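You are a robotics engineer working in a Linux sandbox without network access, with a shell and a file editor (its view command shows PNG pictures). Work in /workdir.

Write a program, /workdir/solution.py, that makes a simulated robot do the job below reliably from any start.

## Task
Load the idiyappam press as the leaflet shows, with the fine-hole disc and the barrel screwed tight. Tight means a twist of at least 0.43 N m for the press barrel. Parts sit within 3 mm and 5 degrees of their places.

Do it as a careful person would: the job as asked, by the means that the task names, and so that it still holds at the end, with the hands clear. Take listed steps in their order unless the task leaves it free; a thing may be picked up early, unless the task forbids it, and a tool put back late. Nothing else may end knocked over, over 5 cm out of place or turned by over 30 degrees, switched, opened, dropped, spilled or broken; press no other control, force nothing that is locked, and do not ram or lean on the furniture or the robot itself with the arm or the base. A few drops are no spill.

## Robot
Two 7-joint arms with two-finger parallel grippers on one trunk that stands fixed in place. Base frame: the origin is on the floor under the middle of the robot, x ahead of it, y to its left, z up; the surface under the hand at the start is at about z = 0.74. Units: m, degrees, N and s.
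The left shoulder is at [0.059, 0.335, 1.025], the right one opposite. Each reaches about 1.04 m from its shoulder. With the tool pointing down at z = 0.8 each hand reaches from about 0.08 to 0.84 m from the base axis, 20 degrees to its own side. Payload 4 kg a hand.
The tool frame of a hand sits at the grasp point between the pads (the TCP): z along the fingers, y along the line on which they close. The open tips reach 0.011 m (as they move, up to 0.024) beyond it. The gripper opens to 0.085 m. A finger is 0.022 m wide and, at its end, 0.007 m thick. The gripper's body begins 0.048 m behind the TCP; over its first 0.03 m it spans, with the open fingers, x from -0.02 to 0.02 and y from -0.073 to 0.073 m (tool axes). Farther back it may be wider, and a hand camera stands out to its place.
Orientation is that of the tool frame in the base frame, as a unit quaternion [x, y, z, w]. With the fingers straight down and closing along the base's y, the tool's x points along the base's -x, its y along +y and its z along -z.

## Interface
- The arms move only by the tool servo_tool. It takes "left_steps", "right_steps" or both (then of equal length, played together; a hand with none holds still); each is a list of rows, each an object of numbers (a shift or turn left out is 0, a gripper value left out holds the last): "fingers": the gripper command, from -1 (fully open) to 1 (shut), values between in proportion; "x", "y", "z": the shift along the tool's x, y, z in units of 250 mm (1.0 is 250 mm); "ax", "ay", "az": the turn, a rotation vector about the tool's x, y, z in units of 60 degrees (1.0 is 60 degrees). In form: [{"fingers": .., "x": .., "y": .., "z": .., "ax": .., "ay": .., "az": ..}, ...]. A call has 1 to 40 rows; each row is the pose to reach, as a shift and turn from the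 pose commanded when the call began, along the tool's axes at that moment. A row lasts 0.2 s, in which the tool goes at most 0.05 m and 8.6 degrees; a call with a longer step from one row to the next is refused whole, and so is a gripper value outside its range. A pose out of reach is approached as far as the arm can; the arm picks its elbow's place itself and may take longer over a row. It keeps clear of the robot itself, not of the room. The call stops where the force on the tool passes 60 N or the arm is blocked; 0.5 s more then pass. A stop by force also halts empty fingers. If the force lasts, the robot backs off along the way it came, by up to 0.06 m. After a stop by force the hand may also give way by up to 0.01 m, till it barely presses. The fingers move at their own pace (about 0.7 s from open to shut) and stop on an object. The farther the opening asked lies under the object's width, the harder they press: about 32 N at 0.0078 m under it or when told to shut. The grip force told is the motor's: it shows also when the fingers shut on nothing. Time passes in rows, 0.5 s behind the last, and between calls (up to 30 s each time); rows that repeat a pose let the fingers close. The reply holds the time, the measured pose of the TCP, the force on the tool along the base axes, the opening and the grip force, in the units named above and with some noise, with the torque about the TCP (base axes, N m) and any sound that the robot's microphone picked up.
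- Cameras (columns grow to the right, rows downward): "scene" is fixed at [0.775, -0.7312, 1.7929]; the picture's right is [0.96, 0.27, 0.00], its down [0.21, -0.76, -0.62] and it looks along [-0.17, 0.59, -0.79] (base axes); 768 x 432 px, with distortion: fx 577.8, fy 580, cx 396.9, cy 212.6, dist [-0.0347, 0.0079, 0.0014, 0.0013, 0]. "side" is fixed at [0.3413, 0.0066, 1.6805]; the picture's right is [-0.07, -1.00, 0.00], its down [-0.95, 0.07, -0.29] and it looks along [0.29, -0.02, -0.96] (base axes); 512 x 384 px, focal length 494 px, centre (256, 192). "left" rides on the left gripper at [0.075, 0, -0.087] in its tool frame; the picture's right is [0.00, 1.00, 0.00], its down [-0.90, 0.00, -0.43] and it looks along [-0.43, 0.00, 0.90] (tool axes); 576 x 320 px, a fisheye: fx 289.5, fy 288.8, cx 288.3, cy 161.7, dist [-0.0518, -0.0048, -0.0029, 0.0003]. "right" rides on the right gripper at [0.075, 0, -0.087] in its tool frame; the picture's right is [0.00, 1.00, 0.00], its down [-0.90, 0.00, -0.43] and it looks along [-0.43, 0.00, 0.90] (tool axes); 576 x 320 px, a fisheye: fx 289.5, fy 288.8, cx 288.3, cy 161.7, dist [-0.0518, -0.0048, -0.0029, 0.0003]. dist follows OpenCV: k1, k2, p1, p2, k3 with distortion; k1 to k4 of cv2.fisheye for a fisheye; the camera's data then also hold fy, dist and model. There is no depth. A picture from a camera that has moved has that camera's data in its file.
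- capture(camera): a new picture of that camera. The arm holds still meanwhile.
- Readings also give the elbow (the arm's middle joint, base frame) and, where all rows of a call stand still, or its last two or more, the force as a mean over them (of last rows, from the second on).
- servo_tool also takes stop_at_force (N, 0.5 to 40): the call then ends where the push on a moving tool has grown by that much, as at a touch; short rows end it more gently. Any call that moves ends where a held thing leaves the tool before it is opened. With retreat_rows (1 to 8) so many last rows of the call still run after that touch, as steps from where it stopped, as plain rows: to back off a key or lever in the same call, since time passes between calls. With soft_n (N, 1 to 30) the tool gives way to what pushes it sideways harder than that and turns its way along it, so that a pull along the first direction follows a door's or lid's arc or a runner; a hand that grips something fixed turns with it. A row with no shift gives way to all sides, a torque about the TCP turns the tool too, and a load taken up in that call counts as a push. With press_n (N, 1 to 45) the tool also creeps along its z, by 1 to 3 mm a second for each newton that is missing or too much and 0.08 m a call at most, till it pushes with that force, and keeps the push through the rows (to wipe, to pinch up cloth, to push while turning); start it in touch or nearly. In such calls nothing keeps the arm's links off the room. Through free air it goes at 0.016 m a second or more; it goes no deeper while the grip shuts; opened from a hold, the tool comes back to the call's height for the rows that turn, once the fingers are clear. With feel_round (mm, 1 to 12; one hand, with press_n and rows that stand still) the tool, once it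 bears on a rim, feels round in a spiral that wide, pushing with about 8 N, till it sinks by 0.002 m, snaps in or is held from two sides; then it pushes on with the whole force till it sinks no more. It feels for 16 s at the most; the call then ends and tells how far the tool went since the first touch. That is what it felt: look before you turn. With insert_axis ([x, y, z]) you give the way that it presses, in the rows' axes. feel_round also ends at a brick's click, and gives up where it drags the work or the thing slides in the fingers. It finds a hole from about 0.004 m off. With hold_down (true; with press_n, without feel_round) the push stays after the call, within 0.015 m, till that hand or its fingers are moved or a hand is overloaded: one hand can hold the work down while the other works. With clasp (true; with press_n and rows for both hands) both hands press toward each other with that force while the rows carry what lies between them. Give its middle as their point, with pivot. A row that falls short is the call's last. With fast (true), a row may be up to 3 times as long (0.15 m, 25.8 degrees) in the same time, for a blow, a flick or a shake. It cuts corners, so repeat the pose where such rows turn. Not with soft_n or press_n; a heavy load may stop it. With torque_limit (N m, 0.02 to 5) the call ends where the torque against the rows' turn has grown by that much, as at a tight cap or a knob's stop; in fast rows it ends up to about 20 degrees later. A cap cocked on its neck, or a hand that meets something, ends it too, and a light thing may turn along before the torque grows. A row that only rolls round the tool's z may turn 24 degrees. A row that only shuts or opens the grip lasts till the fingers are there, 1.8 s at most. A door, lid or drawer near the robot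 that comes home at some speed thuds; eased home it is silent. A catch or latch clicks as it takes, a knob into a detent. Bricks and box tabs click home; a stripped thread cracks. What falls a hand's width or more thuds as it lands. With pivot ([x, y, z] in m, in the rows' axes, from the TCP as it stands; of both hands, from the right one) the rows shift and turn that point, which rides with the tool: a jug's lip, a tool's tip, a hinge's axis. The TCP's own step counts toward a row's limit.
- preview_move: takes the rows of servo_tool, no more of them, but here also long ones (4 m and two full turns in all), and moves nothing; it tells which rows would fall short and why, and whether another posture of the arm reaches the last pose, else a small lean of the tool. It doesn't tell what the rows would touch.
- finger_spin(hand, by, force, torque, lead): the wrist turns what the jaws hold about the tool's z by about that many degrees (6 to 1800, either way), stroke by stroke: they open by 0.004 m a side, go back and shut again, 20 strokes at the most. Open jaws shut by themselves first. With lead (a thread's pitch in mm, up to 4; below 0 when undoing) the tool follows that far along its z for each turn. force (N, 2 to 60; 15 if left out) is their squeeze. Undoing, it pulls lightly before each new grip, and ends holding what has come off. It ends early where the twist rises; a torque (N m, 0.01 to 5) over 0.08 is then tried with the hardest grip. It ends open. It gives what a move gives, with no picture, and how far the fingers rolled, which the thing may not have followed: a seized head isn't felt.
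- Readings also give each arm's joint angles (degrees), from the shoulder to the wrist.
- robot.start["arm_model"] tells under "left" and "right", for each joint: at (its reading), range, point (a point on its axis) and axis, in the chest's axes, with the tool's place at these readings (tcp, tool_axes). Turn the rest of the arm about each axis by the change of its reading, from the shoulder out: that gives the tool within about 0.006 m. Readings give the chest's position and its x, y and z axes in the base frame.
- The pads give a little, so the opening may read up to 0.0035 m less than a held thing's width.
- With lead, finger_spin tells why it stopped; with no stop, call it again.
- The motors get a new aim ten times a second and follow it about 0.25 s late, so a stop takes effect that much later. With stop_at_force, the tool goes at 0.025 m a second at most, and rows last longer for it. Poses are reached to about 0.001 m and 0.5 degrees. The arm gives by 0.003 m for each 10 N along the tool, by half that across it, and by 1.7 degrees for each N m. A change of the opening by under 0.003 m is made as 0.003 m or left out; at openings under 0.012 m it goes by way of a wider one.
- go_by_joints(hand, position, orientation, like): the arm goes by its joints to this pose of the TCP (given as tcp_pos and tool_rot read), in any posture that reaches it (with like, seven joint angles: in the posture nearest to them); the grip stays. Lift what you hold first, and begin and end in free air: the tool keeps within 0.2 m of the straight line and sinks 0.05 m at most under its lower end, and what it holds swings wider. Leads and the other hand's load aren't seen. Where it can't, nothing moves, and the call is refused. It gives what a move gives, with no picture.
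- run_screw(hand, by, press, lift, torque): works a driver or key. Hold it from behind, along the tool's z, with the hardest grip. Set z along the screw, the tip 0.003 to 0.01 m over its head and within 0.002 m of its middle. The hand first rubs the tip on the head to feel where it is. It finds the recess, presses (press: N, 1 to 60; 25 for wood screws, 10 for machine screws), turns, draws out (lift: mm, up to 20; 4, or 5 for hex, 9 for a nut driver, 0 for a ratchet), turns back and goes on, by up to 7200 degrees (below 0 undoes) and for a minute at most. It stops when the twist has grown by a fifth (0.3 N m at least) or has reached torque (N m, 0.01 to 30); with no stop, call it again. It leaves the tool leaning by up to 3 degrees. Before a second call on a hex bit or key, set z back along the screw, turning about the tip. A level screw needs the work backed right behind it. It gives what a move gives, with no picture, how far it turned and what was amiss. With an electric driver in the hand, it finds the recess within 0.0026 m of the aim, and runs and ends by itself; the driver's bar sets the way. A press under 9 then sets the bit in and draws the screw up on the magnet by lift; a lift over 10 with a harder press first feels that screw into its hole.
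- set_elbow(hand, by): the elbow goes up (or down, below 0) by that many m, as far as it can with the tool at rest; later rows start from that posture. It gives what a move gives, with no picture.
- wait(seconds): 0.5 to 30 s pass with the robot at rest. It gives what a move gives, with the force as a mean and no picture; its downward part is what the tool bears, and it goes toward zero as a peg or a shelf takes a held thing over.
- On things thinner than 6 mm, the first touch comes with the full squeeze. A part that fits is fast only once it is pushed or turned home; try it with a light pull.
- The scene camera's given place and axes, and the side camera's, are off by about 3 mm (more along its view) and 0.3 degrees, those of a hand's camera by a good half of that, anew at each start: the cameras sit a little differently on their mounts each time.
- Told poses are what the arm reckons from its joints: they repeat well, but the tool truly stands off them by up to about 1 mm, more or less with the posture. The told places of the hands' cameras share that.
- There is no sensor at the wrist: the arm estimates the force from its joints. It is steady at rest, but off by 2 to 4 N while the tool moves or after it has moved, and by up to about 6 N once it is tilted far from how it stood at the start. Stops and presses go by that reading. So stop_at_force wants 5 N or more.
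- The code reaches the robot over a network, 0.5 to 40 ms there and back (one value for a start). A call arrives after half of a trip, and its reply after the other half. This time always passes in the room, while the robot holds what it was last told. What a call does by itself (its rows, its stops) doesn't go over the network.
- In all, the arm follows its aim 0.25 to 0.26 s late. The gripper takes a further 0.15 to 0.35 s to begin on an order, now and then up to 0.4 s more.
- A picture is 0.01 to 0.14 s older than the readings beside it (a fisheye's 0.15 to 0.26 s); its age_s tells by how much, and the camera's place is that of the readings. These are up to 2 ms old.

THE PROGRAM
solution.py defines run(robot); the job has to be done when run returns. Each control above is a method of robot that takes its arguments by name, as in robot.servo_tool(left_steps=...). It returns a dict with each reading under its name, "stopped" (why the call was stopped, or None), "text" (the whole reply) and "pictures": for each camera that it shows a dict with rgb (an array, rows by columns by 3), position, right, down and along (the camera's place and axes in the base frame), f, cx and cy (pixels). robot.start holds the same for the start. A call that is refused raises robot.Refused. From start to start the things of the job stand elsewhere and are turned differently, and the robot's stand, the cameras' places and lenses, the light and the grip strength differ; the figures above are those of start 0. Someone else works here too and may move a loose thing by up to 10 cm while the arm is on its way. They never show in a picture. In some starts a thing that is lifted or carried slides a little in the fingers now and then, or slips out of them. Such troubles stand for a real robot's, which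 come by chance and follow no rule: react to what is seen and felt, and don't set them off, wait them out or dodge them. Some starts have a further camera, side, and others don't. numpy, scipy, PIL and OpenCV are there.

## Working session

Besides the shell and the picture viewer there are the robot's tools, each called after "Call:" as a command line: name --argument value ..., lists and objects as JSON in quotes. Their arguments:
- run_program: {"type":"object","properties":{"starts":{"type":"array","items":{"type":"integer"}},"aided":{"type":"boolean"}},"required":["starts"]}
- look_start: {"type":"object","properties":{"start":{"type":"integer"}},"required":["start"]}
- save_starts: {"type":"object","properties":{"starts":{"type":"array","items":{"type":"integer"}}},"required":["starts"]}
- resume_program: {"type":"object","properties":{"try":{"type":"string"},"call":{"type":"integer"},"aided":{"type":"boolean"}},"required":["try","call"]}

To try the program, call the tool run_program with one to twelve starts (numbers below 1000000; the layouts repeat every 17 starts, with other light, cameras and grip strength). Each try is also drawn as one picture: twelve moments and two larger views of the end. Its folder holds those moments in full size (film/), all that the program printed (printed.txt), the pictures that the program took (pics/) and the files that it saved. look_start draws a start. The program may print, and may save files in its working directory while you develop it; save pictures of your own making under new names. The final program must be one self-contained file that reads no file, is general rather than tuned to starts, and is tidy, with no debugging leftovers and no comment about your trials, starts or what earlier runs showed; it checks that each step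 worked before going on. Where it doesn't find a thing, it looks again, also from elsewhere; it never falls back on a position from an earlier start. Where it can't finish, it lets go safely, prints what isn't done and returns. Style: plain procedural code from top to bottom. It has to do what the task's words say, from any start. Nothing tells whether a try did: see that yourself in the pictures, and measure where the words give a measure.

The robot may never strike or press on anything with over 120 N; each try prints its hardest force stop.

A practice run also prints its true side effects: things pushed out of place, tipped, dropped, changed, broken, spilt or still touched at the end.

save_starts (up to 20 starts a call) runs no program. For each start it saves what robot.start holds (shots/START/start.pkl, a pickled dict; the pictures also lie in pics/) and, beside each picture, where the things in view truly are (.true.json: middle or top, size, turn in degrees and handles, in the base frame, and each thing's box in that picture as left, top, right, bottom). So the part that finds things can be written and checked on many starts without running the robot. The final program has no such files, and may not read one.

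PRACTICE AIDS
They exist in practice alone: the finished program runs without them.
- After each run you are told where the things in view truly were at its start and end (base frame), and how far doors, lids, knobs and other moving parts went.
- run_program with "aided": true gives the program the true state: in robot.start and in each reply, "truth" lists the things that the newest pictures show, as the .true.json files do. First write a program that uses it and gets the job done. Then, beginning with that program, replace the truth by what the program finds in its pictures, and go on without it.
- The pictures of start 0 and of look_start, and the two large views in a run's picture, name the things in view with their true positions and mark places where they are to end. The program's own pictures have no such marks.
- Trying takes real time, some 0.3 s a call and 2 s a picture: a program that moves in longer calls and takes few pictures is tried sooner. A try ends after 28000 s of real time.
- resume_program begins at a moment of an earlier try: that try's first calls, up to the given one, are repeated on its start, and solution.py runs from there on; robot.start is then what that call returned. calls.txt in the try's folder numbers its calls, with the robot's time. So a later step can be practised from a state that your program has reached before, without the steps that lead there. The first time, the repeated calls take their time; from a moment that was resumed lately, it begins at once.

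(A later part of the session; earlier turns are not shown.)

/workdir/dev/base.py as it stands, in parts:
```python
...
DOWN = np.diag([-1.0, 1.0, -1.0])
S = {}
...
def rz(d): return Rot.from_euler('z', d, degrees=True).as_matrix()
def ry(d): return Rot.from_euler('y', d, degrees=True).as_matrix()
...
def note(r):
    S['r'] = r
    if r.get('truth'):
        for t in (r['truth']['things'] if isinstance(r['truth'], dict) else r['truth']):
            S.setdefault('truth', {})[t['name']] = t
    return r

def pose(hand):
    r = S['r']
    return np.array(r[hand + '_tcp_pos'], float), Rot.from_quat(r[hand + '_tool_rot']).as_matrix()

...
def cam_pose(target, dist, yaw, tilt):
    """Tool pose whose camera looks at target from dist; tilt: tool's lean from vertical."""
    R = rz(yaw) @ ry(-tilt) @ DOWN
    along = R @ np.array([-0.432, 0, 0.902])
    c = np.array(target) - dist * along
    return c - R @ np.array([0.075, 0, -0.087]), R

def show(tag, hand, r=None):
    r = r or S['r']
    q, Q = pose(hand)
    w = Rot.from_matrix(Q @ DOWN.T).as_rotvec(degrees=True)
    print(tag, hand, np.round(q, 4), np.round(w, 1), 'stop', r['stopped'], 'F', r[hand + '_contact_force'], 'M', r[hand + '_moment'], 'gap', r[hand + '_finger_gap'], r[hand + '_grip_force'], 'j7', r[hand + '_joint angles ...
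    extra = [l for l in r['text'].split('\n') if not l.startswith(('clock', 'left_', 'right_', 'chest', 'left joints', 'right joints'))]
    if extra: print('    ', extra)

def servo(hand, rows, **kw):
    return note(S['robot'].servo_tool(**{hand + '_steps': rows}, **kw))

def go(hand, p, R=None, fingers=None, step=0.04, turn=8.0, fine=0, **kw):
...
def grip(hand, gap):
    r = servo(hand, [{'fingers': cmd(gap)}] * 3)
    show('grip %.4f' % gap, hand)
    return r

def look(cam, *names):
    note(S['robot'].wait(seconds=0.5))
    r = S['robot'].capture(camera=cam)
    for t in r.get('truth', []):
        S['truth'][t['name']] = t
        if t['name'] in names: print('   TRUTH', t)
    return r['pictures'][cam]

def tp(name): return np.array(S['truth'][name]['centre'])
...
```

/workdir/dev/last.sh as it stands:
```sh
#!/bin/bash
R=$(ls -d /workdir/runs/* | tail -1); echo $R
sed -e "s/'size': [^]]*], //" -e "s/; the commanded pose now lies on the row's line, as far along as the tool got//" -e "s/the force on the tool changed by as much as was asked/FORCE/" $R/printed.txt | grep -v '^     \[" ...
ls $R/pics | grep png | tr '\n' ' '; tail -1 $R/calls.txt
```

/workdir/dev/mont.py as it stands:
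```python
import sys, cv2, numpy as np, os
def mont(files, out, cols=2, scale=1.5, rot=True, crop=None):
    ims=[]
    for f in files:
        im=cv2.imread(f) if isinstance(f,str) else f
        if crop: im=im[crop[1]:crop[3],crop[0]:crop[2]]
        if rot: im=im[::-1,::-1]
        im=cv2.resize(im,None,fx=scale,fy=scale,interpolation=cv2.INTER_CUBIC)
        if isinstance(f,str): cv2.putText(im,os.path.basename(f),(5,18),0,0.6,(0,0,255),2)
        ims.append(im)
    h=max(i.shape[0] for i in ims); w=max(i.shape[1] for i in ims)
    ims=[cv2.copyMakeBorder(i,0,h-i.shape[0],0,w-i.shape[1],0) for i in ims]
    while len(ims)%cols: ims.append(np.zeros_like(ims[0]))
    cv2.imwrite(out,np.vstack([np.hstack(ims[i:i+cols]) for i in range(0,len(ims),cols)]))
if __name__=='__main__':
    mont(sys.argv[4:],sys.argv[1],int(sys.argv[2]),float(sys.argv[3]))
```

```bash
cd /workdir && dev/last.sh | grep -v '^g'
```

```text
/workdir/runs/005_start0
turn left [0.4997 0.0229 0.8178] [-0.3  0.1 89.7] stop None F [-5.3, 0.4, 24.0] M [0.19, 0.14, 0.27] gap 0.0492 29.5 j7 78.1 t 133.9
     [('ring', [0.499, 0.025, 0.751], -128.0), ('barrel', [0.5, 0.025, 0.798], 101.0)] [0.21, 0.15, 0.25] [-5.3, 0.4, 24.0]
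turn left [0.5003 0.0248 0.8171] [ 0.1 -0.2 -0.2] stop None F [-8.1, 4.7, 22.5] M [-0.24, -0.3, 0.17] gap 0.0492 29.6 j7 149.2 t 137.9
     [('ring', [0.502, 0.025, 0.751], -131.0), ('barrel', [0.502, 0.025, 0.798], 11.0)] [-0.23, -0.31, 0.15] [-8.0, 4.8, 22.6]
turn left [0.5002 0.0249 0.8149] [-0.4  0.3 90. ] stop None F [-5.7, 2.3, 24.2] M [0.34, 0.29, 0.13] gap 0.0492 32.8 j7 93.0 t 151.2
     [('ring', [0.5, 0.025, 0.751], -52.0), ('barrel', [0.5, 0.025, 0.797], 34.0)] [0.36, 0.31, 0.1] [-5.7, 2.2, 24.2]
turn left [0.4999 0.0252 0.8144] [ 0.   0.3 -0.1] stop None F [-3.6, 6.6, 24.0] M [-0.1, 0.46, 0.14] gap 0.0492 31.7 j7 167.6 t 155.2
     [('ring', [0.5, 0.025, 0.751], -52.0), ('barrel', [0.5, 0.025, 0.797], -56.0)] [-0.11, 0.44, 0.15] [-3.6, 6.5, 24.0]
turn left [0.5001 0.0244 0.8137] [-0.5  0.4 89.8] stop None F [-3.9, 2.7, 24.1] M [-0.38, 0.48, 0.12] gap 0.0492 31.9 j7 93.5 t 169.4
     [('ring', [0.5, 0.025, 0.751], 61.0), ('barrel', [0.5, 0.025, 0.797], 34.0)] [-0.41, 0.51, 0.14] [-3.8, 2.9, 23.9]
turn left [0.5001 0.0246 0.8132] [-0.1  0.5 -0.1] stop None F [-4.5, 3.6, 23.4] M [0.36, 0.43, 0.06] gap 0.0492 31.6 j7 167.8 t 173.4
     [('ring', [0.5, 0.025, 0.751], 61.0), ('barrel', [0.5, 0.025, 0.796], -56.0)] [0.36, 0.42, 0.05] [-4.4, 3.4, 23.2]
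turn left [0.5012 0.0233 0.8136] [-0.5  0.3 90.1] stop None F [-3.1, 2.8, 26.7] M [-0.05, 0.39, -0.01] gap 0.0492 32.2 j7 92.8 t 186.8
     [('ring', [0.501, 0.023, 0.751], 175.0), ('barrel', [0.501, 0.023, 0.796], 34.0)] [-0.08, 0.41, -0.01] [-2.9, 3.0, 26.3]
turn left [0.5013 0.0234 0.8128] [-0.1 -0.5  0. ] stop None F [-5.3, 2.9, 25.9] M [0.29, 0.0, 0.1] gap 0.0492 32.0 j7 167.3 t 190.8
     [('ring', [0.501, 0.023, 0.751], 175.0), ('barrel', [0.501, 0.023, 0.796], -56.0)] [0.31, -0.02, 0.1] [-5.3, 2.9, 25.9]
turn left [0.502  0.0238 0.8123] [ 0.   0.  90.3] stop None F [-6.3, 2.9, 24.9] M [0.2, -0.18, 0.08] gap 0.0492 31.5 j7 92.3 t 203.8
     [('ring', [0.502, 0.024, 0.751], -67.0), ('barrel', [0.502, 0.024, 0.795], 34.0)] [0.31, -0.18, 0.06] [-5.9, 2.2, 24.8]
turn left [0.5021 0.0237 0.8118] [0.  0.  0.5] stop None F [-5.2, 5.0, 22.8] M [0.15, -0.04, 0.14] gap 0.0492 32.1 j7 167.1 t 207.9
     [('ring', [0.502, 0.024, 0.751], -67.0), ('barrel', [0.502, 0.024, 0.795], -56.0)] [0.14, -0.05, 0.17] [-5.2, 5.0, 22.2]
turn left [0.5022 0.0239 0.8119] [-0.1  0.1 90.2] stop None F [-6.6, 4.0, 27.7] M [-0.4, 0.18, 0.02] gap 0.0492 31.7 j7 92.7 t 221.4
     [('ring', [0.502, 0.024, 0.751], 51.0), ('barrel', [0.502, 0.024, 0.795], 34.0)] [-0.33, 0.15, 0.01] [-6.3, 3.8, 26.8]
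turn left [0.5024 0.0239 0.8114] [0.  0.  0.3] stop None F [-5.1, 0.9, 25.3] M [0.36, 0.33, 0.03] gap 0.0492 31.6 j7 167.4 t 225.4
     [('ring', [0.502, 0.024, 0.751], 51.0), ('barrel', [0.502, 0.024, 0.794], -56.0)] [0.33, 0.28, -0.01] [-5.1, 0.6, 24.8]
147_left.png 156_side.png 160_side.png 169_side.png 173_side.png 182_side.png 186_side.png 195_side.png 198_side.png 208_side.png 211_side.png 220_side.png 223_side.png 189 226.5 s capture
```

```bash
cd /workdir && dev/last.sh 200 | head -30;  head -130 runs/005_start0/calls.txt | tail -12
```

```text
/workdir/runs/005_start0
grip 0.0700 left [0.4996 0.0251 0.8371] [-0.1 -0.2 -0.3] stop None F [1.4, 0.4, 0.7] M [-0.09, 0.2, 0.0] gap 0.0704 0.1 j7 125.4 t 124.3
go   [0.4997 0.0249 0.8721] left [0.4991 0.0258 0.8669] [-0.1  0.2  0.1] stop None F [0.3, -0.5, 1.5] M [0.07, 0.01, -0.1] gap 0.0708 0.0 j7 126.2 t 125.2
go   [0.4997 0.0249 0.8371] left [0.4997 0.0251 0.8368] [  0.5  -0.4 180. ] stop None F [1.4, 0.0, 1.6] M [-0.08, 0.14, 0.04] gap 0.0708 0.0 j7 1.1 t 129.3
grip 0.0000 left [0.4998 0.0249 0.8369] [  0.5  -0.4 180. ] stop None F [1.0, -0.3, 1.3] M [-0.02, 0.08, 0.05] gap 0.05 31.7 j7 1.1 t 131.0
turn left [0.4997 0.0229 0.8178] [-0.3  0.1 89.7] stop None F [-5.3, 0.4, 24.0] M [0.19, 0.14, 0.27] gap 0.0492 29.5 j7 78.1 t 133.9
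     [('ring', [0.499, 0.025, 0.751], -128.0), ('barrel', [0.5, 0.025, 0.798], 101.0)] [0.21, 0.15, 0.25] [-5.3, 0.4, 24.0]
turn left [0.5003 0.0248 0.8171] [ 0.1 -0.2 -0.2] stop None F [-8.1, 4.7, 22.5] M [-0.24, -0.3, 0.17] gap 0.0492 29.6 j7 149.2 t 137.9
     [('ring', [0.502, 0.025, 0.751], -131.0), ('barrel', [0.502, 0.025, 0.798], 11.0)] [-0.23, -0.31, 0.15] [-8.0, 4.8, 22.6]
grip 0.0700 left [0.5    0.0252 0.8171] [ 0.  -0.3 -0.2] stop None F [-1.6, 0.4, -0.6] M [-0.15, -0.33, 0.1] gap 0.07 0.0 j7 149.1 t 141.4
go   [0.5003 0.0247 0.8521] left [0.5005 0.0245 0.8377] [ 0.3  0.3 -0.2] stop None F [0.6, 1.2, -1.4] M [-0.23, 0.17, -0.1] gap 0.07 0.1 j7 148.7 t 142.3
go   [0.5003 0.0247 0.8171] left [0.5    0.0249 0.8165] [  0.4   0.  179.7] stop None F [0.8, 0.3, 0.9] M [0.0, 0.03, 0.13] gap 0.07 0.0 j7 11.4 t 146.4
grip 0.0000 left [0.5001 0.0252 0.8178] [  0.2  -0.2 179.7] stop None F [-0.4, 0.5, 1.8] M [0.0, -0.08, 0.0] gap 0.0488 31.4 j7 11.3 t 148.1
turn left [0.5002 0.0249 0.8149] [-0.4  0.3 90. ] stop None F [-5.7, 2.3, 24.2] M [0.34, 0.29, 0.13] gap 0.0492 32.8 j7 93.0 t 151.2
     [('ring', [0.5, 0.025, 0.751], -52.0), ('barrel', [0.5, 0.025, 0.797], 34.0)] [0.36, 0.31, 0.1] [-5.7, 2.2, 24.2]
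turn left [0.4999 0.0252 0.8144] [ 0.   0.3 -0.1] stop None F [-3.6, 6.6, 24.0] M [-0.1, 0.46, 0.14] gap 0.0492 31.7 j7 167.6 t 155.2
     [('ring', [0.5, 0.025, 0.751], -52.0), ('barrel', [0.5, 0.025, 0.797], -56.0)] [-0.11, 0.44, 0.15] [-3.6, 6.5, 24.0]
grip 0.0700 left [0.4995 0.0253 0.8144] [ 0.   0.2 -0.2] stop None F [0.5, 0.7, -1.5] M [-0.13, 0.07, 0.1] gap 0.07 0.0 j7 167.5 t 159.0
go   [0.4999 0.0252 0.8494] left [0.5006 0.0251 0.8366] [ 0.   0.2 -0.2] stop None F [2.2, -1.1, -1.5] M [0.17, 0.33, -0.13] gap 0.07 0.0 j7 163.3 t 159.9
go   [0.4999 0.0252 0.8144] left [0.5002 0.0245 0.8149] [ -0.7  -0.2 179.7] stop None F [0.0, 0.3, 0.2] M [-0.04, -0.07, 0.12] gap 0.07 0.0 j7 11.6 t 164.2
grip 0.0000 left [0.5004 0.0242 0.8158] [ -0.7   0.4 179.5] stop None F [1.3, -0.9, 1.7] M [-0.19, 0.0, -0.04] gap 0.0492 31.5 j7 11.8 t 166.4
turn left [0.5001 0.0244 0.8137] [-0.5  0.4 89.8] stop None F [-3.9, 2.7, 24.1] M [-0.38, 0.48, 0.12] gap 0.0492 31.9 j7 93.5 t 169.4
     [('ring', [0.5, 0.025, 0.751], 61.0), ('barrel', [0.5, 0.025, 0.797], 34.0)] [-0.41, 0.51, 0.14] [-3.8, 2.9, 23.9]
turn left [0.5001 0.0246 0.8132] [-0.1  0.5 -0.1] stop None F [-4.5, 3.6, 23.4] M [0.36, 0.43, 0.06] gap 0.0492 31.6 j7 167.8 t 173.4
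     [('ring', [0.5, 0.025, 0.751], 61.0), ('barrel', [0.5, 0.025, 0.796], -56.0)] [0.36, 0.42, 0.05] [-4.4, 3.4, 23.2]
grip 0.0700 left [0.4997 0.0248 0.8132] [ 0.   0.3 -0.1] stop None F [0.2, 0.0, -0.7] M [0.0, -0.08, 0.03] gap 0.07 0.0 j7 167.6 t 176.9
go   [0.5001 0.0246 0.8482] left [0.5002 0.0253 0.8358] [-0.5 -0.3 -0.1] stop None F [0.1, -0.8, -2.6] M [0.11, -0.05, -0.09] gap 0.07 0.0 j7 163.7 t 177.8
go   [0.5001 0.0246 0.8132] left [0.5001 0.0236 0.8134] [ -0.4   0.2 179.5] stop None F [0.9, 0.5, 1.4] M [-0.06, 0.09, -0.02] gap 0.07 0.0 j7 11.5 t 182.1
grip 0.0000 left [0.5002 0.0244 0.8145] [ -0.5   0.2 179.5] stop None F [1.5, -0.2, 4.1] M [0.09, 0.09, -0.04] gap 0.0492 31.8 j7 11.7 t 183.8
turn left [0.5012 0.0233 0.8136] [-0.5  0.3 90.1] stop None F [-3.1, 2.8, 26.7] M [-0.05, 0.39, -0.01] gap 0.0492 32.2 j7 92.8 t 186.8
119 119.5 s wait
120 119.5 s capture
121 121.3 s servo_tool
122 122.3 s wait
123 122.3 s capture
124 124.3 s servo_tool
125 125.2 s servo_tool
126 128.4 s servo_tool
127 129.3 s servo_tool
128 131.0 s servo_tool
129 133.9 s servo_tool
130 135.0 s wait
```

View /workdir/runs/005_start0/film.png

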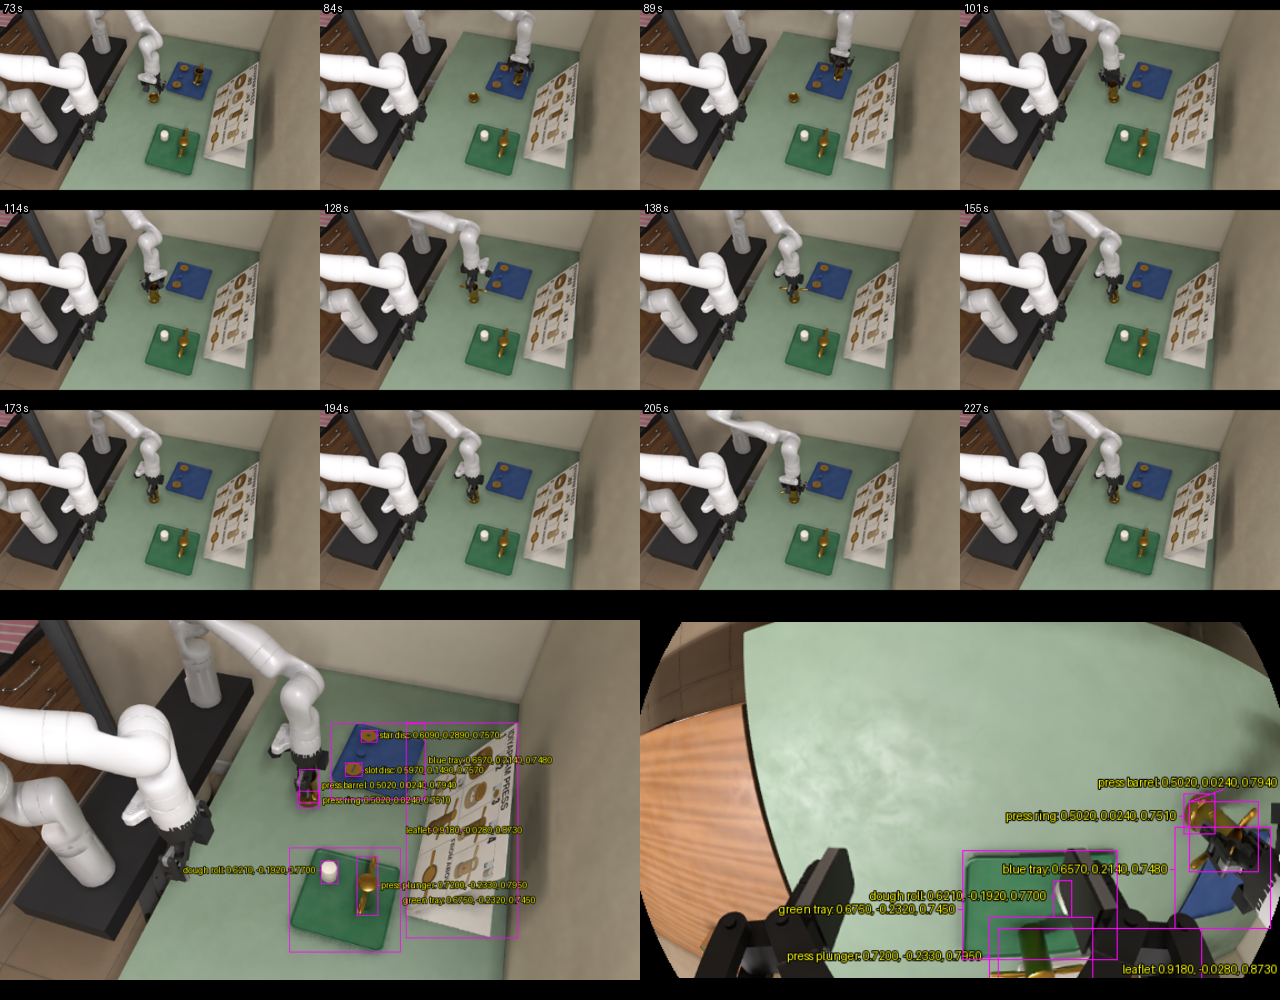

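```bash
cd /workdir && cat dev/base.py > solution.py && cat >> solution.py <<'EOF'

def brief():
    r = S['robot'].capture(camera='side')
    print('    ', [(t['name'][6:], t['centre'], t['yaw']) for t in r['truth'] if t['name'] in ('press ring', 'press barrel')])

def run(robot):
    S['robot'] = robot
    note(robot.start)
    h = 'left'
    p, R = pose(h)
    for s in range(2):
        grip(h, 0.07)
        go(h, p + [0, 0, 0.04], R)
        go(h, p + [0, 0, 0.055], R)
        servo(h, [{'az': -(k + 1) * 22.5 / 60} for k in range(8)])
        R2 = rz(-56 + 180) @ DOWN
        go(h, p + [0, 0, 0.055], rz(-56 + 180 + 90) @ DOWN)
        go(h, p + [0, 0, 0.002], rz(-56 + 180 + 90) @ DOWN)
        grip(h, 0.0)
        for i in range(9):
            r = servo(h, [{'az': (k + 1) * 4 / 60} for k in range(5)], press_n=25 if s == 0 else 45)
            show('turn', h)
            brief()
        R = pose(h)[1]
EOF
```

```text
(no output)
```

Call:
resume_program --try "runs/005_start0" --call 189 --aided true

```text
start 0: the program ran to its end; ended at 280 s after 50 calls; force stops 0; side effects: press barrel is still touched; picture: runs/006_start0/film.png
truly, at the start (base frame, m): press ring middle [0.661, 0.002, 0.751], turned -84.0 degrees; fine-hole disc middle [0.603, 0.219, 0.757], turned -95.0 degrees; dough roll middle [0.621, -0.192, 0.77], turned -91.0 degrees; press plunger middle [0.72, -0.233, 0.795], turned -91.0 degrees; press barrel middle [0.707, 0.21, 0.791], turned -95.0 degrees; star disc middle [0.609, 0.289, 0.757], turned -95.0 degrees; slot disc middle [0.597, 0.149, 0.757], turned -95.0 degrees; blue tray middle [0.657, 0.214, 0.748], turned -95.0 degrees; green tray middle [0.675, -0.232, 0.745], turned -91.0 degrees
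truly, at the end (base frame, m): press ring middle [0.507, 0.017, 0.751], turned 135.0 degrees; dough roll middle [0.621, -0.192, 0.77], turned -91.0 degrees; press plunger middle [0.72, -0.233, 0.795], turned -91.0 degrees; press barrel middle [0.507, 0.017, 0.794], turned -48.0 degrees; slot disc middle [0.597, 0.149, 0.757], turned -95.0 degrees; blue tray middle [0.657, 0.214, 0.748], turned -95.0 degrees; star disc middle [0.609, 0.289, 0.757], turned -95.0 degrees; green tray middle [0.675, -0.232, 0.745], turned -91.0 degrees; leaflet middle [0.918, -0.028, 0.873], turned -91.0 degrees
now the measured one']
go   [0.5024 0.024  0.8664] left [0.5027 0.0243 0.8668] [  -0.    -0.2 -146. ] stop None F [-0.5, -0.2, -1.9] M [0.02, -0.02, -0.08] gap 0.0692 0.2 j7 -23.8 t 263.3
go   [0.5024 0.024  0.8134] left [0.5031 0.0231 0.8413] [   0.3    0.9 -146. ] stop None F [-11.8, 3.3, 53.4] M [0.47, 0.31, 0.06] gap 0.088 27.0 j7 -23.7 t 264.4
grip 0.0000 left [0.503  0.0234 0.8412] [  -0.2    0.5 -145.9] stop None F [-11.4, 2.8, 52.4] M [0.67, 0.3, 0.1] gap 0.088 26.3 j7 -23.4 t 266.1
turn left [0.507  0.0219 0.835 ] [   1.    -0.7 -165. ] stop None F [-2.7, -1.2, 44.5] M [0.19, -0.2, 0.43] gap 0.088 19.6 j7 -4.9 t 267.6
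     [('ring', [0.508, 0.022, 0.751], -69.0), ('barrel', [0.508, 0.022, 0.794], 109.0)]
turn left [0.508  0.0229 0.8347] [ -1.8   0.4 175.4] stop None F [-1.8, -0.4, 44.2] M [0.5, -0.11, 0.53] gap 0.0884 19.1 j7 13.6 t 269.2
     [('ring', [0.509, 0.023, 0.751], -88.0), ('barrel', [0.509, 0.023, 0.794], 90.0)]
turn left [0.5091 0.0226 0.8349] [ -2.2   0.3 155.2] stop None F [0.7, 3.1, 43.6] M [-0.1, -0.08, 0.45] gap 0.0884 20.0 j7 32.4 t 270.7
     [('ring', [0.511, 0.022, 0.751], -108.0), ('barrel', [0.511, 0.022, 0.794], 70.0)]
turn left [0.5099 0.0213 0.8347] [ -1.9   0.4 135.2] stop None F [1.4, 0.1, 45.3] M [-0.04, -0.1, 0.42] gap 0.0884 19.3 j7 50.5 t 272.3
     [('ring', [0.511, 0.02, 0.751], -128.0), ('barrel', [0.511, 0.02, 0.794], 50.0)]
turn left [0.5098 0.02   0.8347] [ -1.5   0.7 114.9] stop None F [2.3, -0.5, 44.0] M [-0.11, 0.29, 0.56] gap 0.0884 19.3 j7 68.3 t 273.9
     [('ring', [0.51, 0.018, 0.751], -147.0), ('barrel', [0.51, 0.018, 0.794], 30.0)]
turn left [0.5094 0.019  0.8349] [-1.4  0.5 95.1] stop None F [1.3, -1.5, 44.7] M [-0.1, 0.32, 0.37] gap 0.0884 20.1 j7 85.4 t 275.4
     [('ring', [0.51, 0.017, 0.751], -167.0), ('barrel', [0.51, 0.017, 0.794], 11.0)]
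turn left [0.5084 0.0182 0.8349] [-1.4  0.1 75. ] stop None F [-0.2, -3.3, 44.5] M [0.01, 0.27, 0.46] gap 0.088 19.1 j7 102.5 t 277.0
     [('ring', [0.508, 0.016, 0.751], 174.0), ('barrel', [0.508, 0.016, 0.794], -9.0)]
turn left [0.5084 0.0186 0.8349] [-1.2 -0.2 54.8] stop None F [-2.5, -1.9, 44.9] M [0.18, 0.24, 0.47] gap 0.088 20.0 j7 119.4 t 278.6
     [('ring', [0.508, 0.017, 0.751], 154.0), ('barrel', [0.508, 0.017, 0.794], -29.0)]
turn left [0.5084 0.0187 0.8351] [-0.9 -0.6 35.2] stop None F [-1.0, -2.1, 43.7] M [0.27, 0.06, 0.62] gap 0.088 20.1 j7 135.4 t 280.1
     [('ring', [0.507, 0.017, 0.751], 135.0), ('barrel', [0.507, 0.017, 0.794], -48.0)]
```

```bash
cd /workdir && dev/last.sh
```

```text
/workdir/runs/006_start0
grip 0.0700 left [0.5016 0.0244 0.8112] [0.  0.  0.3] stop None F [0.9, -1.7, 0.3] M [0.2, -0.03, -0.06] gap 0.07 0.2 j7 167.3 t 228.9
go   [0.5024 0.024  0.8514] left [0.5032 0.0239 0.838 ] [0.  0.  0.3] stop None F [1.1, 0.8, -2.7] M [-0.17, -0.03, -0.08] gap 0.07 0.1 j7 161.6 t 230.0
go   [0.5024 0.024  0.8664] left [0.5025 0.0243 0.8664] [-0.1  0.   0.2] stop None F [0.5, -0.9, -1.7] M [0.14, -0.05, 0.04] gap 0.07 0.2 j7 160.5 t 230.9
go   [0.5024 0.024  0.8664] left [0.5025 0.0237 0.8661] [   0.2   -0.3 -146.2] stop None F [2.7, -0.3, -2.4] M [-0.03, 0.39, -0.11] gap 0.07 0.0 j7 -25.0 t 236.1
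go   [0.5024 0.024  0.8134] left [0.5051 0.0198 0.84  ] [   0.5   -0.6 -146.4] stop None F [-4.3, -2.0, 46.8] M [-0.22, 0.26, 0.06] gap 0.0876 24.0 j7 -24.0 t 237.3
grip 0.0000 left [0.5043 0.0206 0.8397] [   0.6   -1.7 -146.3] stop None F [-4.4, -1.6, 46.2] M [0.0, 0.27, 0.17] gap 0.088 24.6 j7 -23.2 t 238.4
turn left [0.5032 0.0245 0.853 ] [   0.3   -0.  -165.7] stop None F [-9.8, 2.9, 42.4] M [0.62, 0.17, -0.1] gap 0.05 31.7 j7 -6.1 t 241.5
     [('ring', [0.502, 0.024, 0.751], 51.0), ('barrel', [0.502, 0.024, 0.794], -77.0)]
turn left [0.5033 0.0241 0.853 ] [ -0.3   0.  174.3] stop None F [-3.8, 2.1, 23.9] M [0.34, 0.25, 0.13] gap 0.05 31.2 j7 11.9 t 243.2
     [('ring', [0.502, 0.024, 0.751], 51.0), ('barrel', [0.502, 0.024, 0.794], -97.0)]
turn left [0.5033 0.0238 0.8527] [ -0.3   0.  154. ] stop None F [-3.9, 2.1, 24.0] M [0.1, 0.45, 0.02] gap 0.05 31.1 j7 30.0 t 244.8
     [('ring', [0.502, 0.024, 0.751], 51.0), ('barrel', [0.502, 0.024, 0.794], -117.0)]
turn left [0.5055 0.0241 0.8528] [ -0.6   0.3 134.6] stop None F [-0.9, 0.7, 25.6] M [0.14, 0.04, 0.23] gap 0.05 31.4 j7 47.4 t 246.3
     [('ring', [0.504, 0.025, 0.751], 43.0), ('barrel', [0.504, 0.025, 0.794], -136.0)]
turn left [0.5062 0.0225 0.8528] [ -0.7   0.4 114.5] stop None F [-1.4, -0.3, 27.2] M [-0.04, -0.14, 0.27] gap 0.05 31.3 j7 64.8 t 247.9
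     [('ring', [0.506, 0.024, 0.751], 25.0), ('barrel', [0.506, 0.024, 0.794], -156.0)]
turn left [0.5049 0.0208 0.8528] [-0.5  0.3 94.5] stop None F [-1.8, -1.5, 23.7] M [-0.13, 0.17, 0.29] gap 0.05 31.7 j7 81.6 t 249.5
     [('ring', [0.504, 0.022, 0.751], 5.0), ('barrel', [0.504, 0.022, 0.794], -176.0)]
turn left [0.5044 0.0219 0.8529] [-0.5  0.5 74.5] stop None F [-3.0, -0.2, 25.3] M [0.02, 0.18, 0.22] gap 0.05 31.3 j7 98.5 t 251.1
     [('ring', [0.505, 0.023, 0.751], -14.0), ('barrel', [0.505, 0.023, 0.794], 165.0)]
turn left [0.5043 0.0215 0.8529] [-0.4  0.2 54.3] stop None F [-0.2, -3.5, 20.7] M [0.4, 0.48, 0.07] gap 0.05 31.6 j7 115.1 t 252.6
     [('ring', [0.505, 0.022, 0.751], -34.0), ('barrel', [0.505, 0.022, 0.794], 145.0)]
turn left [0.5047 0.0218 0.8529] [-0.2  0.  34.7] stop None F [-2.8, 0.5, 24.5] M [0.32, 0.42, 0.19] gap 0.05 31.6 j7 131.1 t 254.2
     [('ring', [0.506, 0.022, 0.751], -53.0), ('barrel', [0.506, 0.022, 0.794], 126.0)]
grip 0.0700 left [0.5045 0.0219 0.8529] [ 0.   0.1 34.6] stop None F [0.5, -0.4, -2.7] M [0.04, 0.12, -0.11] gap 0.0708 0.0 j7 130.8 t 256.6
go   [0.5024 0.024  0.8514] left [0.503  0.0244 0.8485] [-0.5 -0.1 34.2] stop None F [-0.7, 1.4, 20.7] M [0.04, 0.1, 0.01] gap 0.0728 9.7 j7 131.6 t 258.1
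go   [0.5024 0.024  0.8664] left [0.4998 0.0263 0.8534] [ 0.   0.2 34.7] stop stopped in row 2 (left hand): the held thing left the tool; the commanded pose is now the measured one F [-0.6, 0.9, -0.9] M [-0.21, -0.06, -0.18] gap 0.0692 0.1 j7 130.6 t 259.0
     ['stopped in row 2 (left hand): the held thing left the tool; the commanded pose is now the measured one']
go   [0.5024 0.024  0.8664] left [0.5027 0.0243 0.8668] [  -0.    -0.2 -146. ] stop None F [-0.5, -0.2, -1.9] M [0.02, -0.02, -0.08] gap 0.0692 0.2 j7 -23.8 t 263.3
go   [0.5024 0.024  0.8134] left [0.5031 0.0231 0.8413] [   0.3    0.9 -146. ] stop None F [-11.8, 3.3, 53.4] M [0.47, 0.31, 0.06] gap 0.088 27.0 j7 -23.7 t 264.4
grip 0.0000 left [0.503  0.0234 0.8412] [  -0.2    0.5 -145.9] stop None F [-11.4, 2.8, 52.4] M [0.67, 0.3, 0.1] gap 0.088 26.3 j7 -23.4 t 266.1
turn left [0.507  0.0219 0.835 ] [   1.    -0.7 -165. ] stop None F [-2.7, -1.2, 44.5] M [0.19, -0.2, 0.43] gap 0.088 19.6 j7 -4.9 t 267.6
     [('ring', [0.508, 0.022, 0.751], -69.0), ('barrel', [0.508, 0.022, 0.794], 109.0)]
turn left [0.508  0.0229 0.8347] [ -1.8   0.4 175.4] stop None F [-1.8, -0.4, 44.2] M [0.5, -0.11, 0.53] gap 0.0884 19.1 j7 13.6 t 269.2
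     [('ring', [0.509, 0.023, 0.751], -88.0), ('barrel', [0.509, 0.023, 0.794], 90.0)]
turn left [0.5091 0.0226 0.8349] [ -2.2   0.3 155.2] stop None F [0.7, 3.1, 43.6] M [-0.1, -0.08, 0.45] gap 0.0884 20.0 j7 32.4 t 270.7
     [('ring', [0.511, 0.022, 0.751], -108.0), ('barrel', [0.511, 0.022, 0.794], 70.0)]
turn left [0.5099 0.0213 0.8347] [ -1.9   0.4 135.2] stop None F [1.4, 0.1, 45.3] M [-0.04, -0.1, 0.42] gap 0.0884 19.3 j7 50.5 t 272.3
     [('ring', [0.511, 0.02, 0.751], -128.0), ('barrel', [0.511, 0.02, 0.794], 50.0)]
turn left [0.5098 0.02   0.8347] [ -1.5   0.7 114.9] stop None F [2.3, -0.5, 44.0] M [-0.11, 0.29, 0.56] gap 0.0884 19.3 j7 68.3 t 273.9
     [('ring', [0.51, 0.018, 0.751], -147.0), ('barrel', [0.51, 0.018, 0.794], 30.0)]
turn left [0.5094 0.019  0.8349] [-1.4  0.5 95.1] stop None F [1.3, -1.5, 44.7] M [-0.1, 0.32, 0.37] gap 0.0884 20.1 j7 85.4 t 275.4
     [('ring', [0.51, 0.017, 0.751], -167.0), ('barrel', [0.51, 0.017, 0.794], 11.0)]
turn left [0.5084 0.0182 0.8349] [-1.4  0.1 75. ] stop None F [-0.2, -3.3, 44.5] M [0.01, 0.27, 0.46] gap 0.088 19.1 j7 102.5 t 277.0
     [('ring', [0.508, 0.016, 0.751], 174.0), ('barrel', [0.508, 0.016, 0.794], -9.0)]
turn left [0.5084 0.0186 0.8349] [-1.2 -0.2 54.8] stop None F [-2.5, -1.9, 44.9] M [0.18, 0.24, 0.47] gap 0.088 20.0 j7 119.4 t 278.6
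     [('ring', [0.508, 0.017, 0.751], 154.0), ('barrel', [0.508, 0.017, 0.794], -29.0)]
turn left [0.5084 0.0187 0.8351] [-0.9 -0.6 35.2] stop None F [-1.0, -2.1, 43.7] M [0.27, 0.06, 0.62] gap 0.088 20.1 j7 135.4 t 280.1
     [('ring', [0.507, 0.017, 0.751], 135.0), ('barrel', [0.507, 0.017, 0.794], -48.0)]
225_side.png 236_side.png 238_side.png 240_side.png 242_side.png 244_side.png 246_side.png 248_side.png 250_side.png 252_side.png 262_side.png 264_side.png 267_side.png 269_side.png 271_side.png 273_side.png 275_side.png 277_side.png 279_side.png 239 280.2 s capture
```

```bash
cd /workdir && python3 dev/mont.py v/a.png 4 0.8 $(for i in 1 2 3 4 5 6 7 8 9 10 11 12; do echo shots/$i/pics/000_left.png shots/$i/pics/000_right.png; done)
```

```text
(no output)
```

View /workdir/v/a.png

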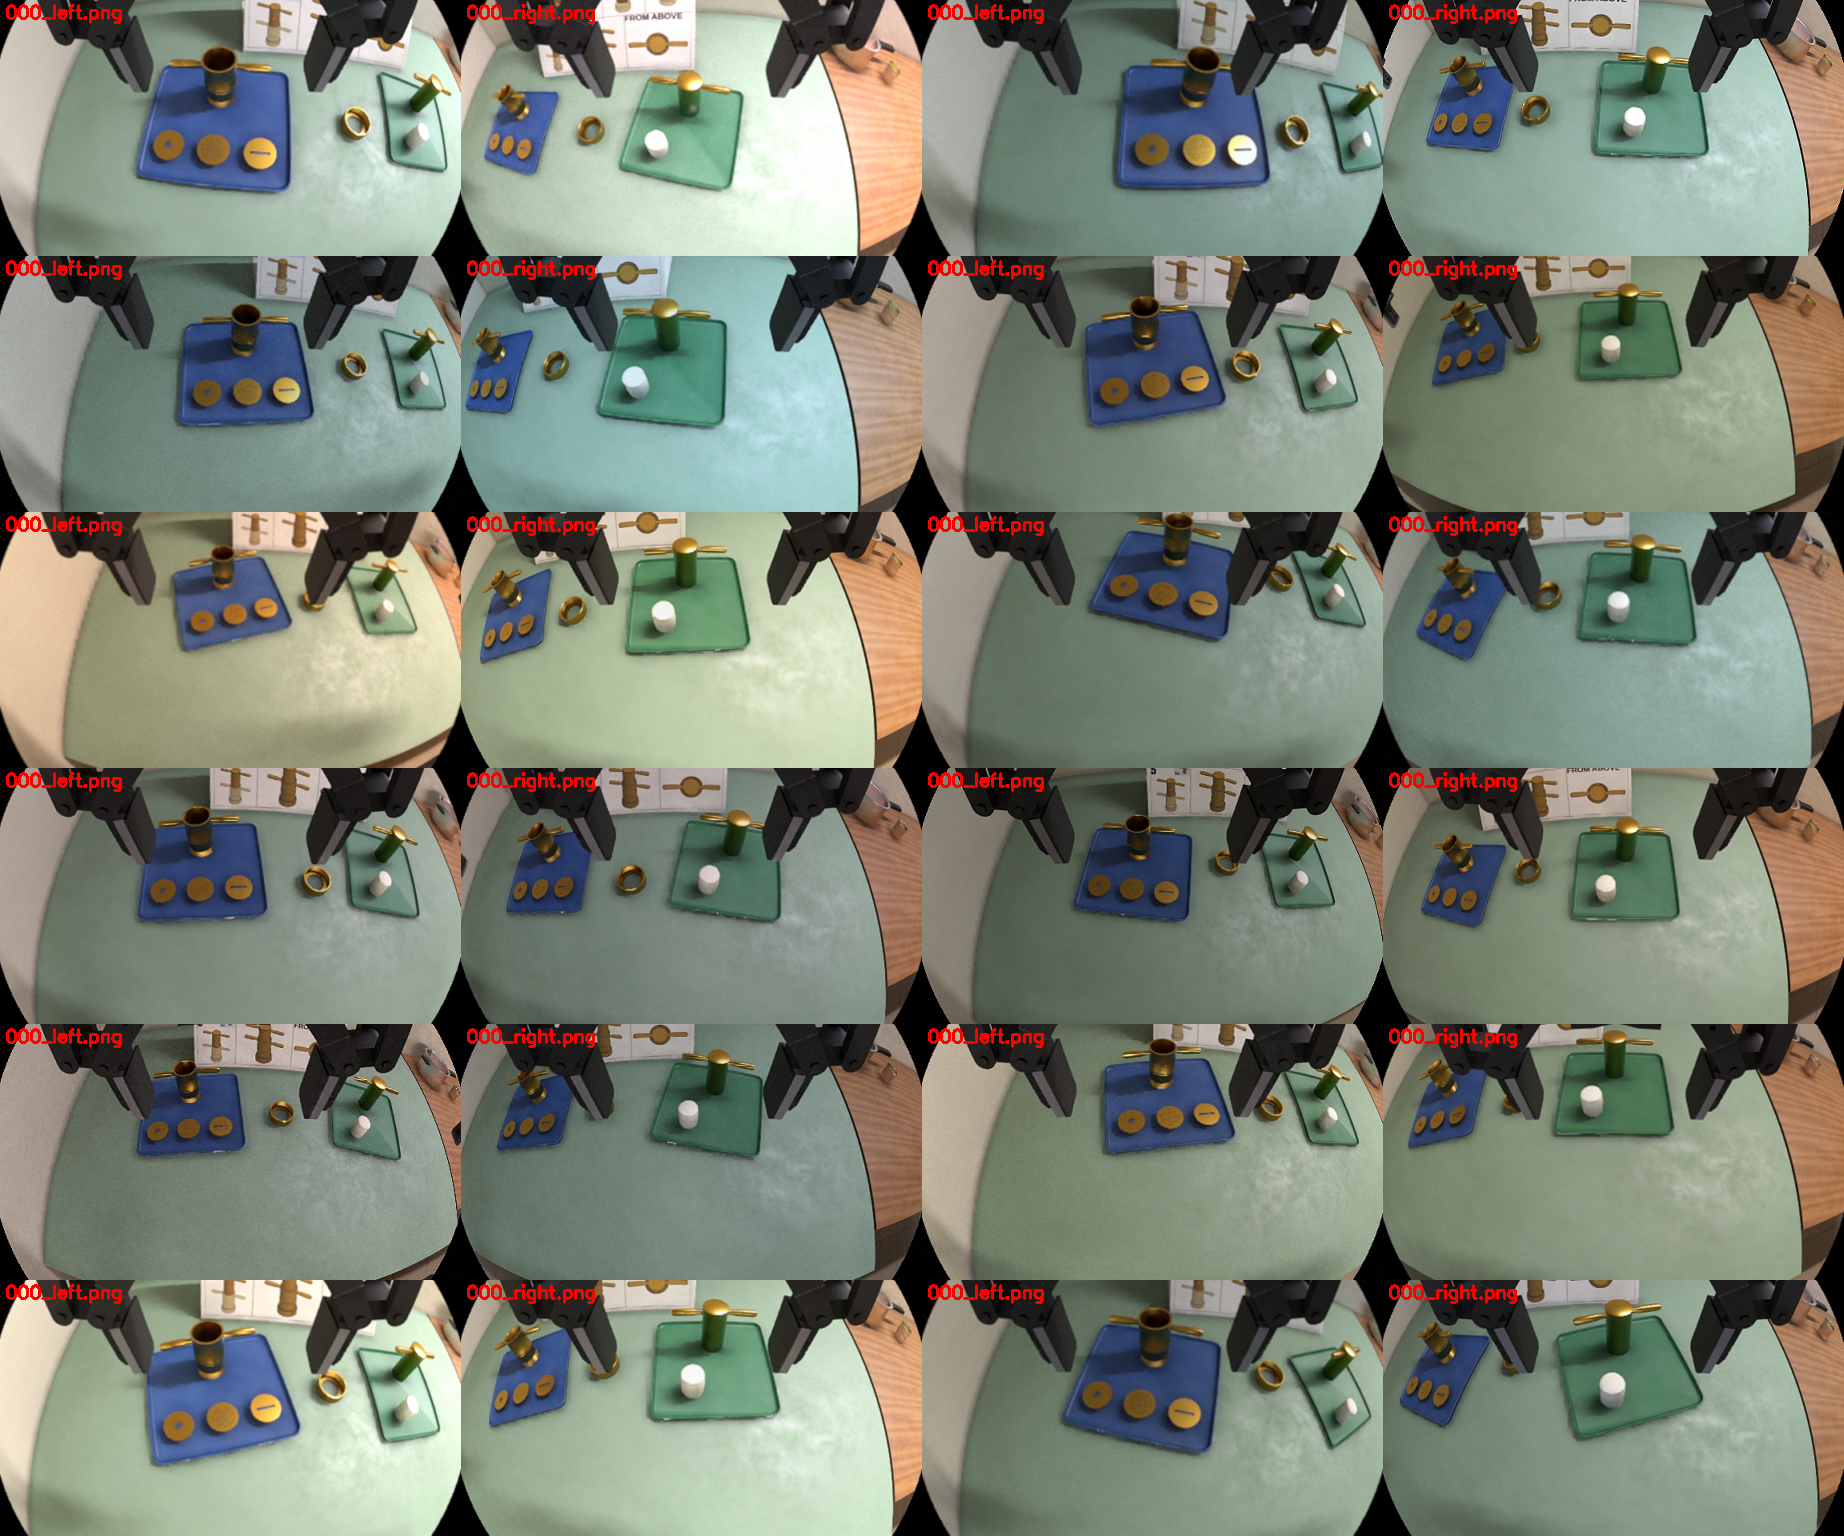

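```bash
cd /workdir && cat dev/base.py > solution.py && cat >> solution.py <<'EOF'

def brief():
    r = S['robot'].capture(camera='side')
    for t in r['truth']: S['truth'][t['name']] = t
    print('    ', [(t['name'][6:], t['centre'], t['yaw']) for t in r['truth'] if t['name'] in ('press ring', 'press barrel')])

def run(robot):
    S['robot'] = robot
    note(robot.start)
    h = 'left'
    p, R = pose(h)
    grip(h, 0.07)
    go(h, p + [0, 0, 0.04], R)
    go(h, p + [0, 0, 0.06], R)
    go(h, p + [0, 0, 0.06], rz(124) @ DOWN)
    go(h, [p[0], p[1], 0.83], rz(124) @ DOWN)
    grip(h, 0.0)
    servo(h, [{'az': (k + 1) * 4 / 60} for k in range(14)], press_n=12)
    show('turn', h)
    brief()
    grip(h, 0.07)
    go(h, p + [0, 0, 0.09], None)
    go(h, p + [0, 0, 0.09], rz(180) @ DOWN)
    ring = tp('press ring')
    go(h, [0.45, 0.25, 0.95], rz(90) @ DOWN)
    g = 'right'
    head, th = 60, 25
    Rh = rz(head + 180) @ ry(90 - th) @ DOWN
    print(np.round(Rh, 2))
    axis = Rh[:, 2]
    go(g, [0.42, -0.2, 0.95], rz(-60) @ DOWN)
    go(g, [0.42, -0.2, 0.95], rz(head + 180) @ DOWN)
    tcp = np.array([ring[0], ring[1], 0.761]) - 0.005 * axis * [1, 1, 0]
    go(g, tcp - 0.08 * axis + [0, 0, 0.03], Rh)
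    print(S['r']['right_joint angles'], S['r']['right_elbow'])
    look(g)
    go(g, tcp - 0.05 * axis * [1, 1, 0], Rh, stop_at_force=8)
    look(g)
    go(g, tcp, Rh, stop_at_force=8)
    print(S['r']['right_joint angles'], S['r']['right_elbow'])
    look(g)
    look('scene')
    side = rz(head) @ np.array([0, 1, 0])
    pp, RR = cam_pose(tcp - 0.06 * axis + [0, 0, 0.03], 0.24, head - 90, 30)
    go(h, pp + [0, 0, 0.1], rz(0) @ DOWN)
    go(h, pp, RR)
    look(h)
EOF
```

```text
(no output)
```

Call:
resume_program --try "runs/005_start0" --call 189 --aided true

```text
start 0: the program ran to its end; ended at 275 s after 29 calls; force stops 0; side effects: none; picture: runs/007_start0/film.png
truly, at the start (base frame, m): press ring middle [0.661, 0.002, 0.751], turned -84.0 degrees; fine-hole disc middle [0.603, 0.219, 0.757], turned -95.0 degrees; dough roll middle [0.621, -0.192, 0.77], turned -91.0 degrees; press plunger middle [0.72, -0.233, 0.795], turned -91.0 degrees; press barrel middle [0.707, 0.21, 0.791], turned -95.0 degrees; star disc middle [0.609, 0.289, 0.757], turned -95.0 degrees; slot disc middle [0.597, 0.149, 0.757], turned -95.0 degrees; blue tray middle [0.657, 0.214, 0.748], turned -95.0 degrees; green tray middle [0.675, -0.232, 0.745], turned -91.0 degrees
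truly, at the end (base frame, m): press ring middle [0.502, 0.025, 0.751], turned 50.0 degrees; dough roll middle [0.621, -0.192, 0.77], turned -91.0 degrees; press plunger middle [0.72, -0.233, 0.795], turned -91.0 degrees; press barrel middle [0.502, 0.025, 0.794], turned -110.0 degrees; slot disc middle [0.597, 0.149, 0.757], turned -95.0 degrees; blue tray middle [0.657, 0.214, 0.748], turned -95.0 degrees; star disc middle [0.609, 0.289, 0.757], turned -95.0 degrees; green tray middle [0.675, -0.232, 0.745], turned -91.0 degrees; leaflet middle [0.918, -0.028, 0.873], turned -91.0 degrees
ap 0.07 0.0 j7 53.8 t 234.9
go   [0.5024 0.024  0.83  ] left [0.5019 0.0243 0.8304] [  0.   -0.3 123.8] stop None F [2.9, -0.1, -1.4] M [-0.06, 0.44, 0.0] gap 0.07 0.1 j7 55.3 t 236.0
grip 0.0000 left [0.502  0.0242 0.8304] [  0.   -0.3 123.8] stop None F [2.1, -0.1, -1.3] M [-0.02, 0.26, -0.06] gap 0.05 31.1 j7 55.3 t 237.7
turn left [0.502  0.0236 0.8277] [ 0.1 -0.2 67.8] stop None F [-1.6, 2.1, 11.9] M [0.01, 0.39, 0.01] gap 0.05 31.8 j7 102.1 t 241.3
     [('ring', [0.502, 0.025, 0.751], 50.0), ('barrel', [0.502, 0.025, 0.794], -110.0)]
grip 0.0700 left [0.5019 0.0236 0.8277] [ 0.1 -0.2 67.8] stop None F [1.3, 1.1, 0.2] M [-0.09, 0.33, -0.02] gap 0.0704 0.0 j7 102.0 t 243.5
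go   [0.5024 0.024  0.9014] left [0.5029 0.0244 0.8957] [ 0.1 -0.2 67.8] stop None F [1.6, -1.9, -0.3] M [0.26, 0.17, -0.12] gap 0.0704 0.0 j7 99.3 t 244.6
go   [0.5024 0.024  0.9014] left [0.5027 0.0243 0.9004] [  -0.2   -0.  -179.9] stop None F [-0.1, -1.2, 0.2] M [0.29, -0.11, -0.01] gap 0.0704 0.0 j7 0.3 t 248.3
go   [0.45 0.25 0.95] left [0.4497 0.2498 0.9504] [-0.1  0.  90.2] stop None F [0.6, 0.4, -1.4] M [-0.1, -0.03, -0.03] gap 0.0704 0.0 j7 100.5 t 251.5
[[ 0.21  0.87  0.45]
 [ 0.37 -0.5   0.78]
 [ 0.91  0.   -0.42]]
go   [ 0.42 -0.2   0.95] right [ 0.4196 -0.1995  0.9503] [  0.    0.  -60.1] stop None F [1.2, -2.6, 0.6] M [0.22, 0.12, -0.05] gap 0.0852 0.1 j7 76.6 t 253.8
go   [ 0.42 -0.2   0.95] right [ 0.4207 -0.2006  0.95  ] [  -0.     0.3 -119.8] stop None F [-0.4, 0.2, -0.4] M [-0.18, -0.03, -0.03] gap 0.0852 0.1 j7 26.1 t 256.1
go   [ 0.4635 -0.0417  0.8248] right [ 0.4634 -0.042   0.8242] [  66.7   38.2 -104.9] stop None F [-2.8, 0.5, 0.4] M [-0.13, 0.02, -0.48] gap 0.0852 0.2 j7 58.7 t 258.8
[-25.7, 73.2, -48.9, 138.0, 21.7, -46.9, 58.7] [0.418, -0.5109, 1.151]
go   [ 0.4771 -0.0182  0.761 ] right [ 0.4766 -0.0177  0.7605] [  66.9   38.6 -104.8] stop None F [-1.8, 0.9, 0.2] M [-0.07, 0.16, -0.21] gap 0.0852 0.0 j7 60.5 t 263.4
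go   [0.4997 0.0211 0.761 ] right [0.4997 0.0219 0.7618] [  66.6   38.8 -104.5] stop None F [-3.2, 0.6, 0.7] M [-0.05, 0.1, -0.56] gap 0.0852 0.1 j7 58.3 t 267.0
[-15.6, 82.1, -46.7, 124.9, 22.5, -46.7, 58.3] [0.459, -0.449, 1.087]
go   [0.395  0.0188 1.0142] left [0.3944 0.0191 1.0138] [ 0.  -0.2 -0.1] stop None F [0.9, 0.5, -0.8] M [0.02, 0.21, -0.02] gap 0.0704 0.0 j7 146.9 t 272.3
go   [0.395  0.0188 0.9142] left [0.3938 0.0187 0.9147] [ -7.9 -29.2 -29.2] stop None F [2.6, -1.9, -0.6] M [0.18, 0.14, 0.08] gap 0.0704 0.1 j7 152.7 t 274.2
```

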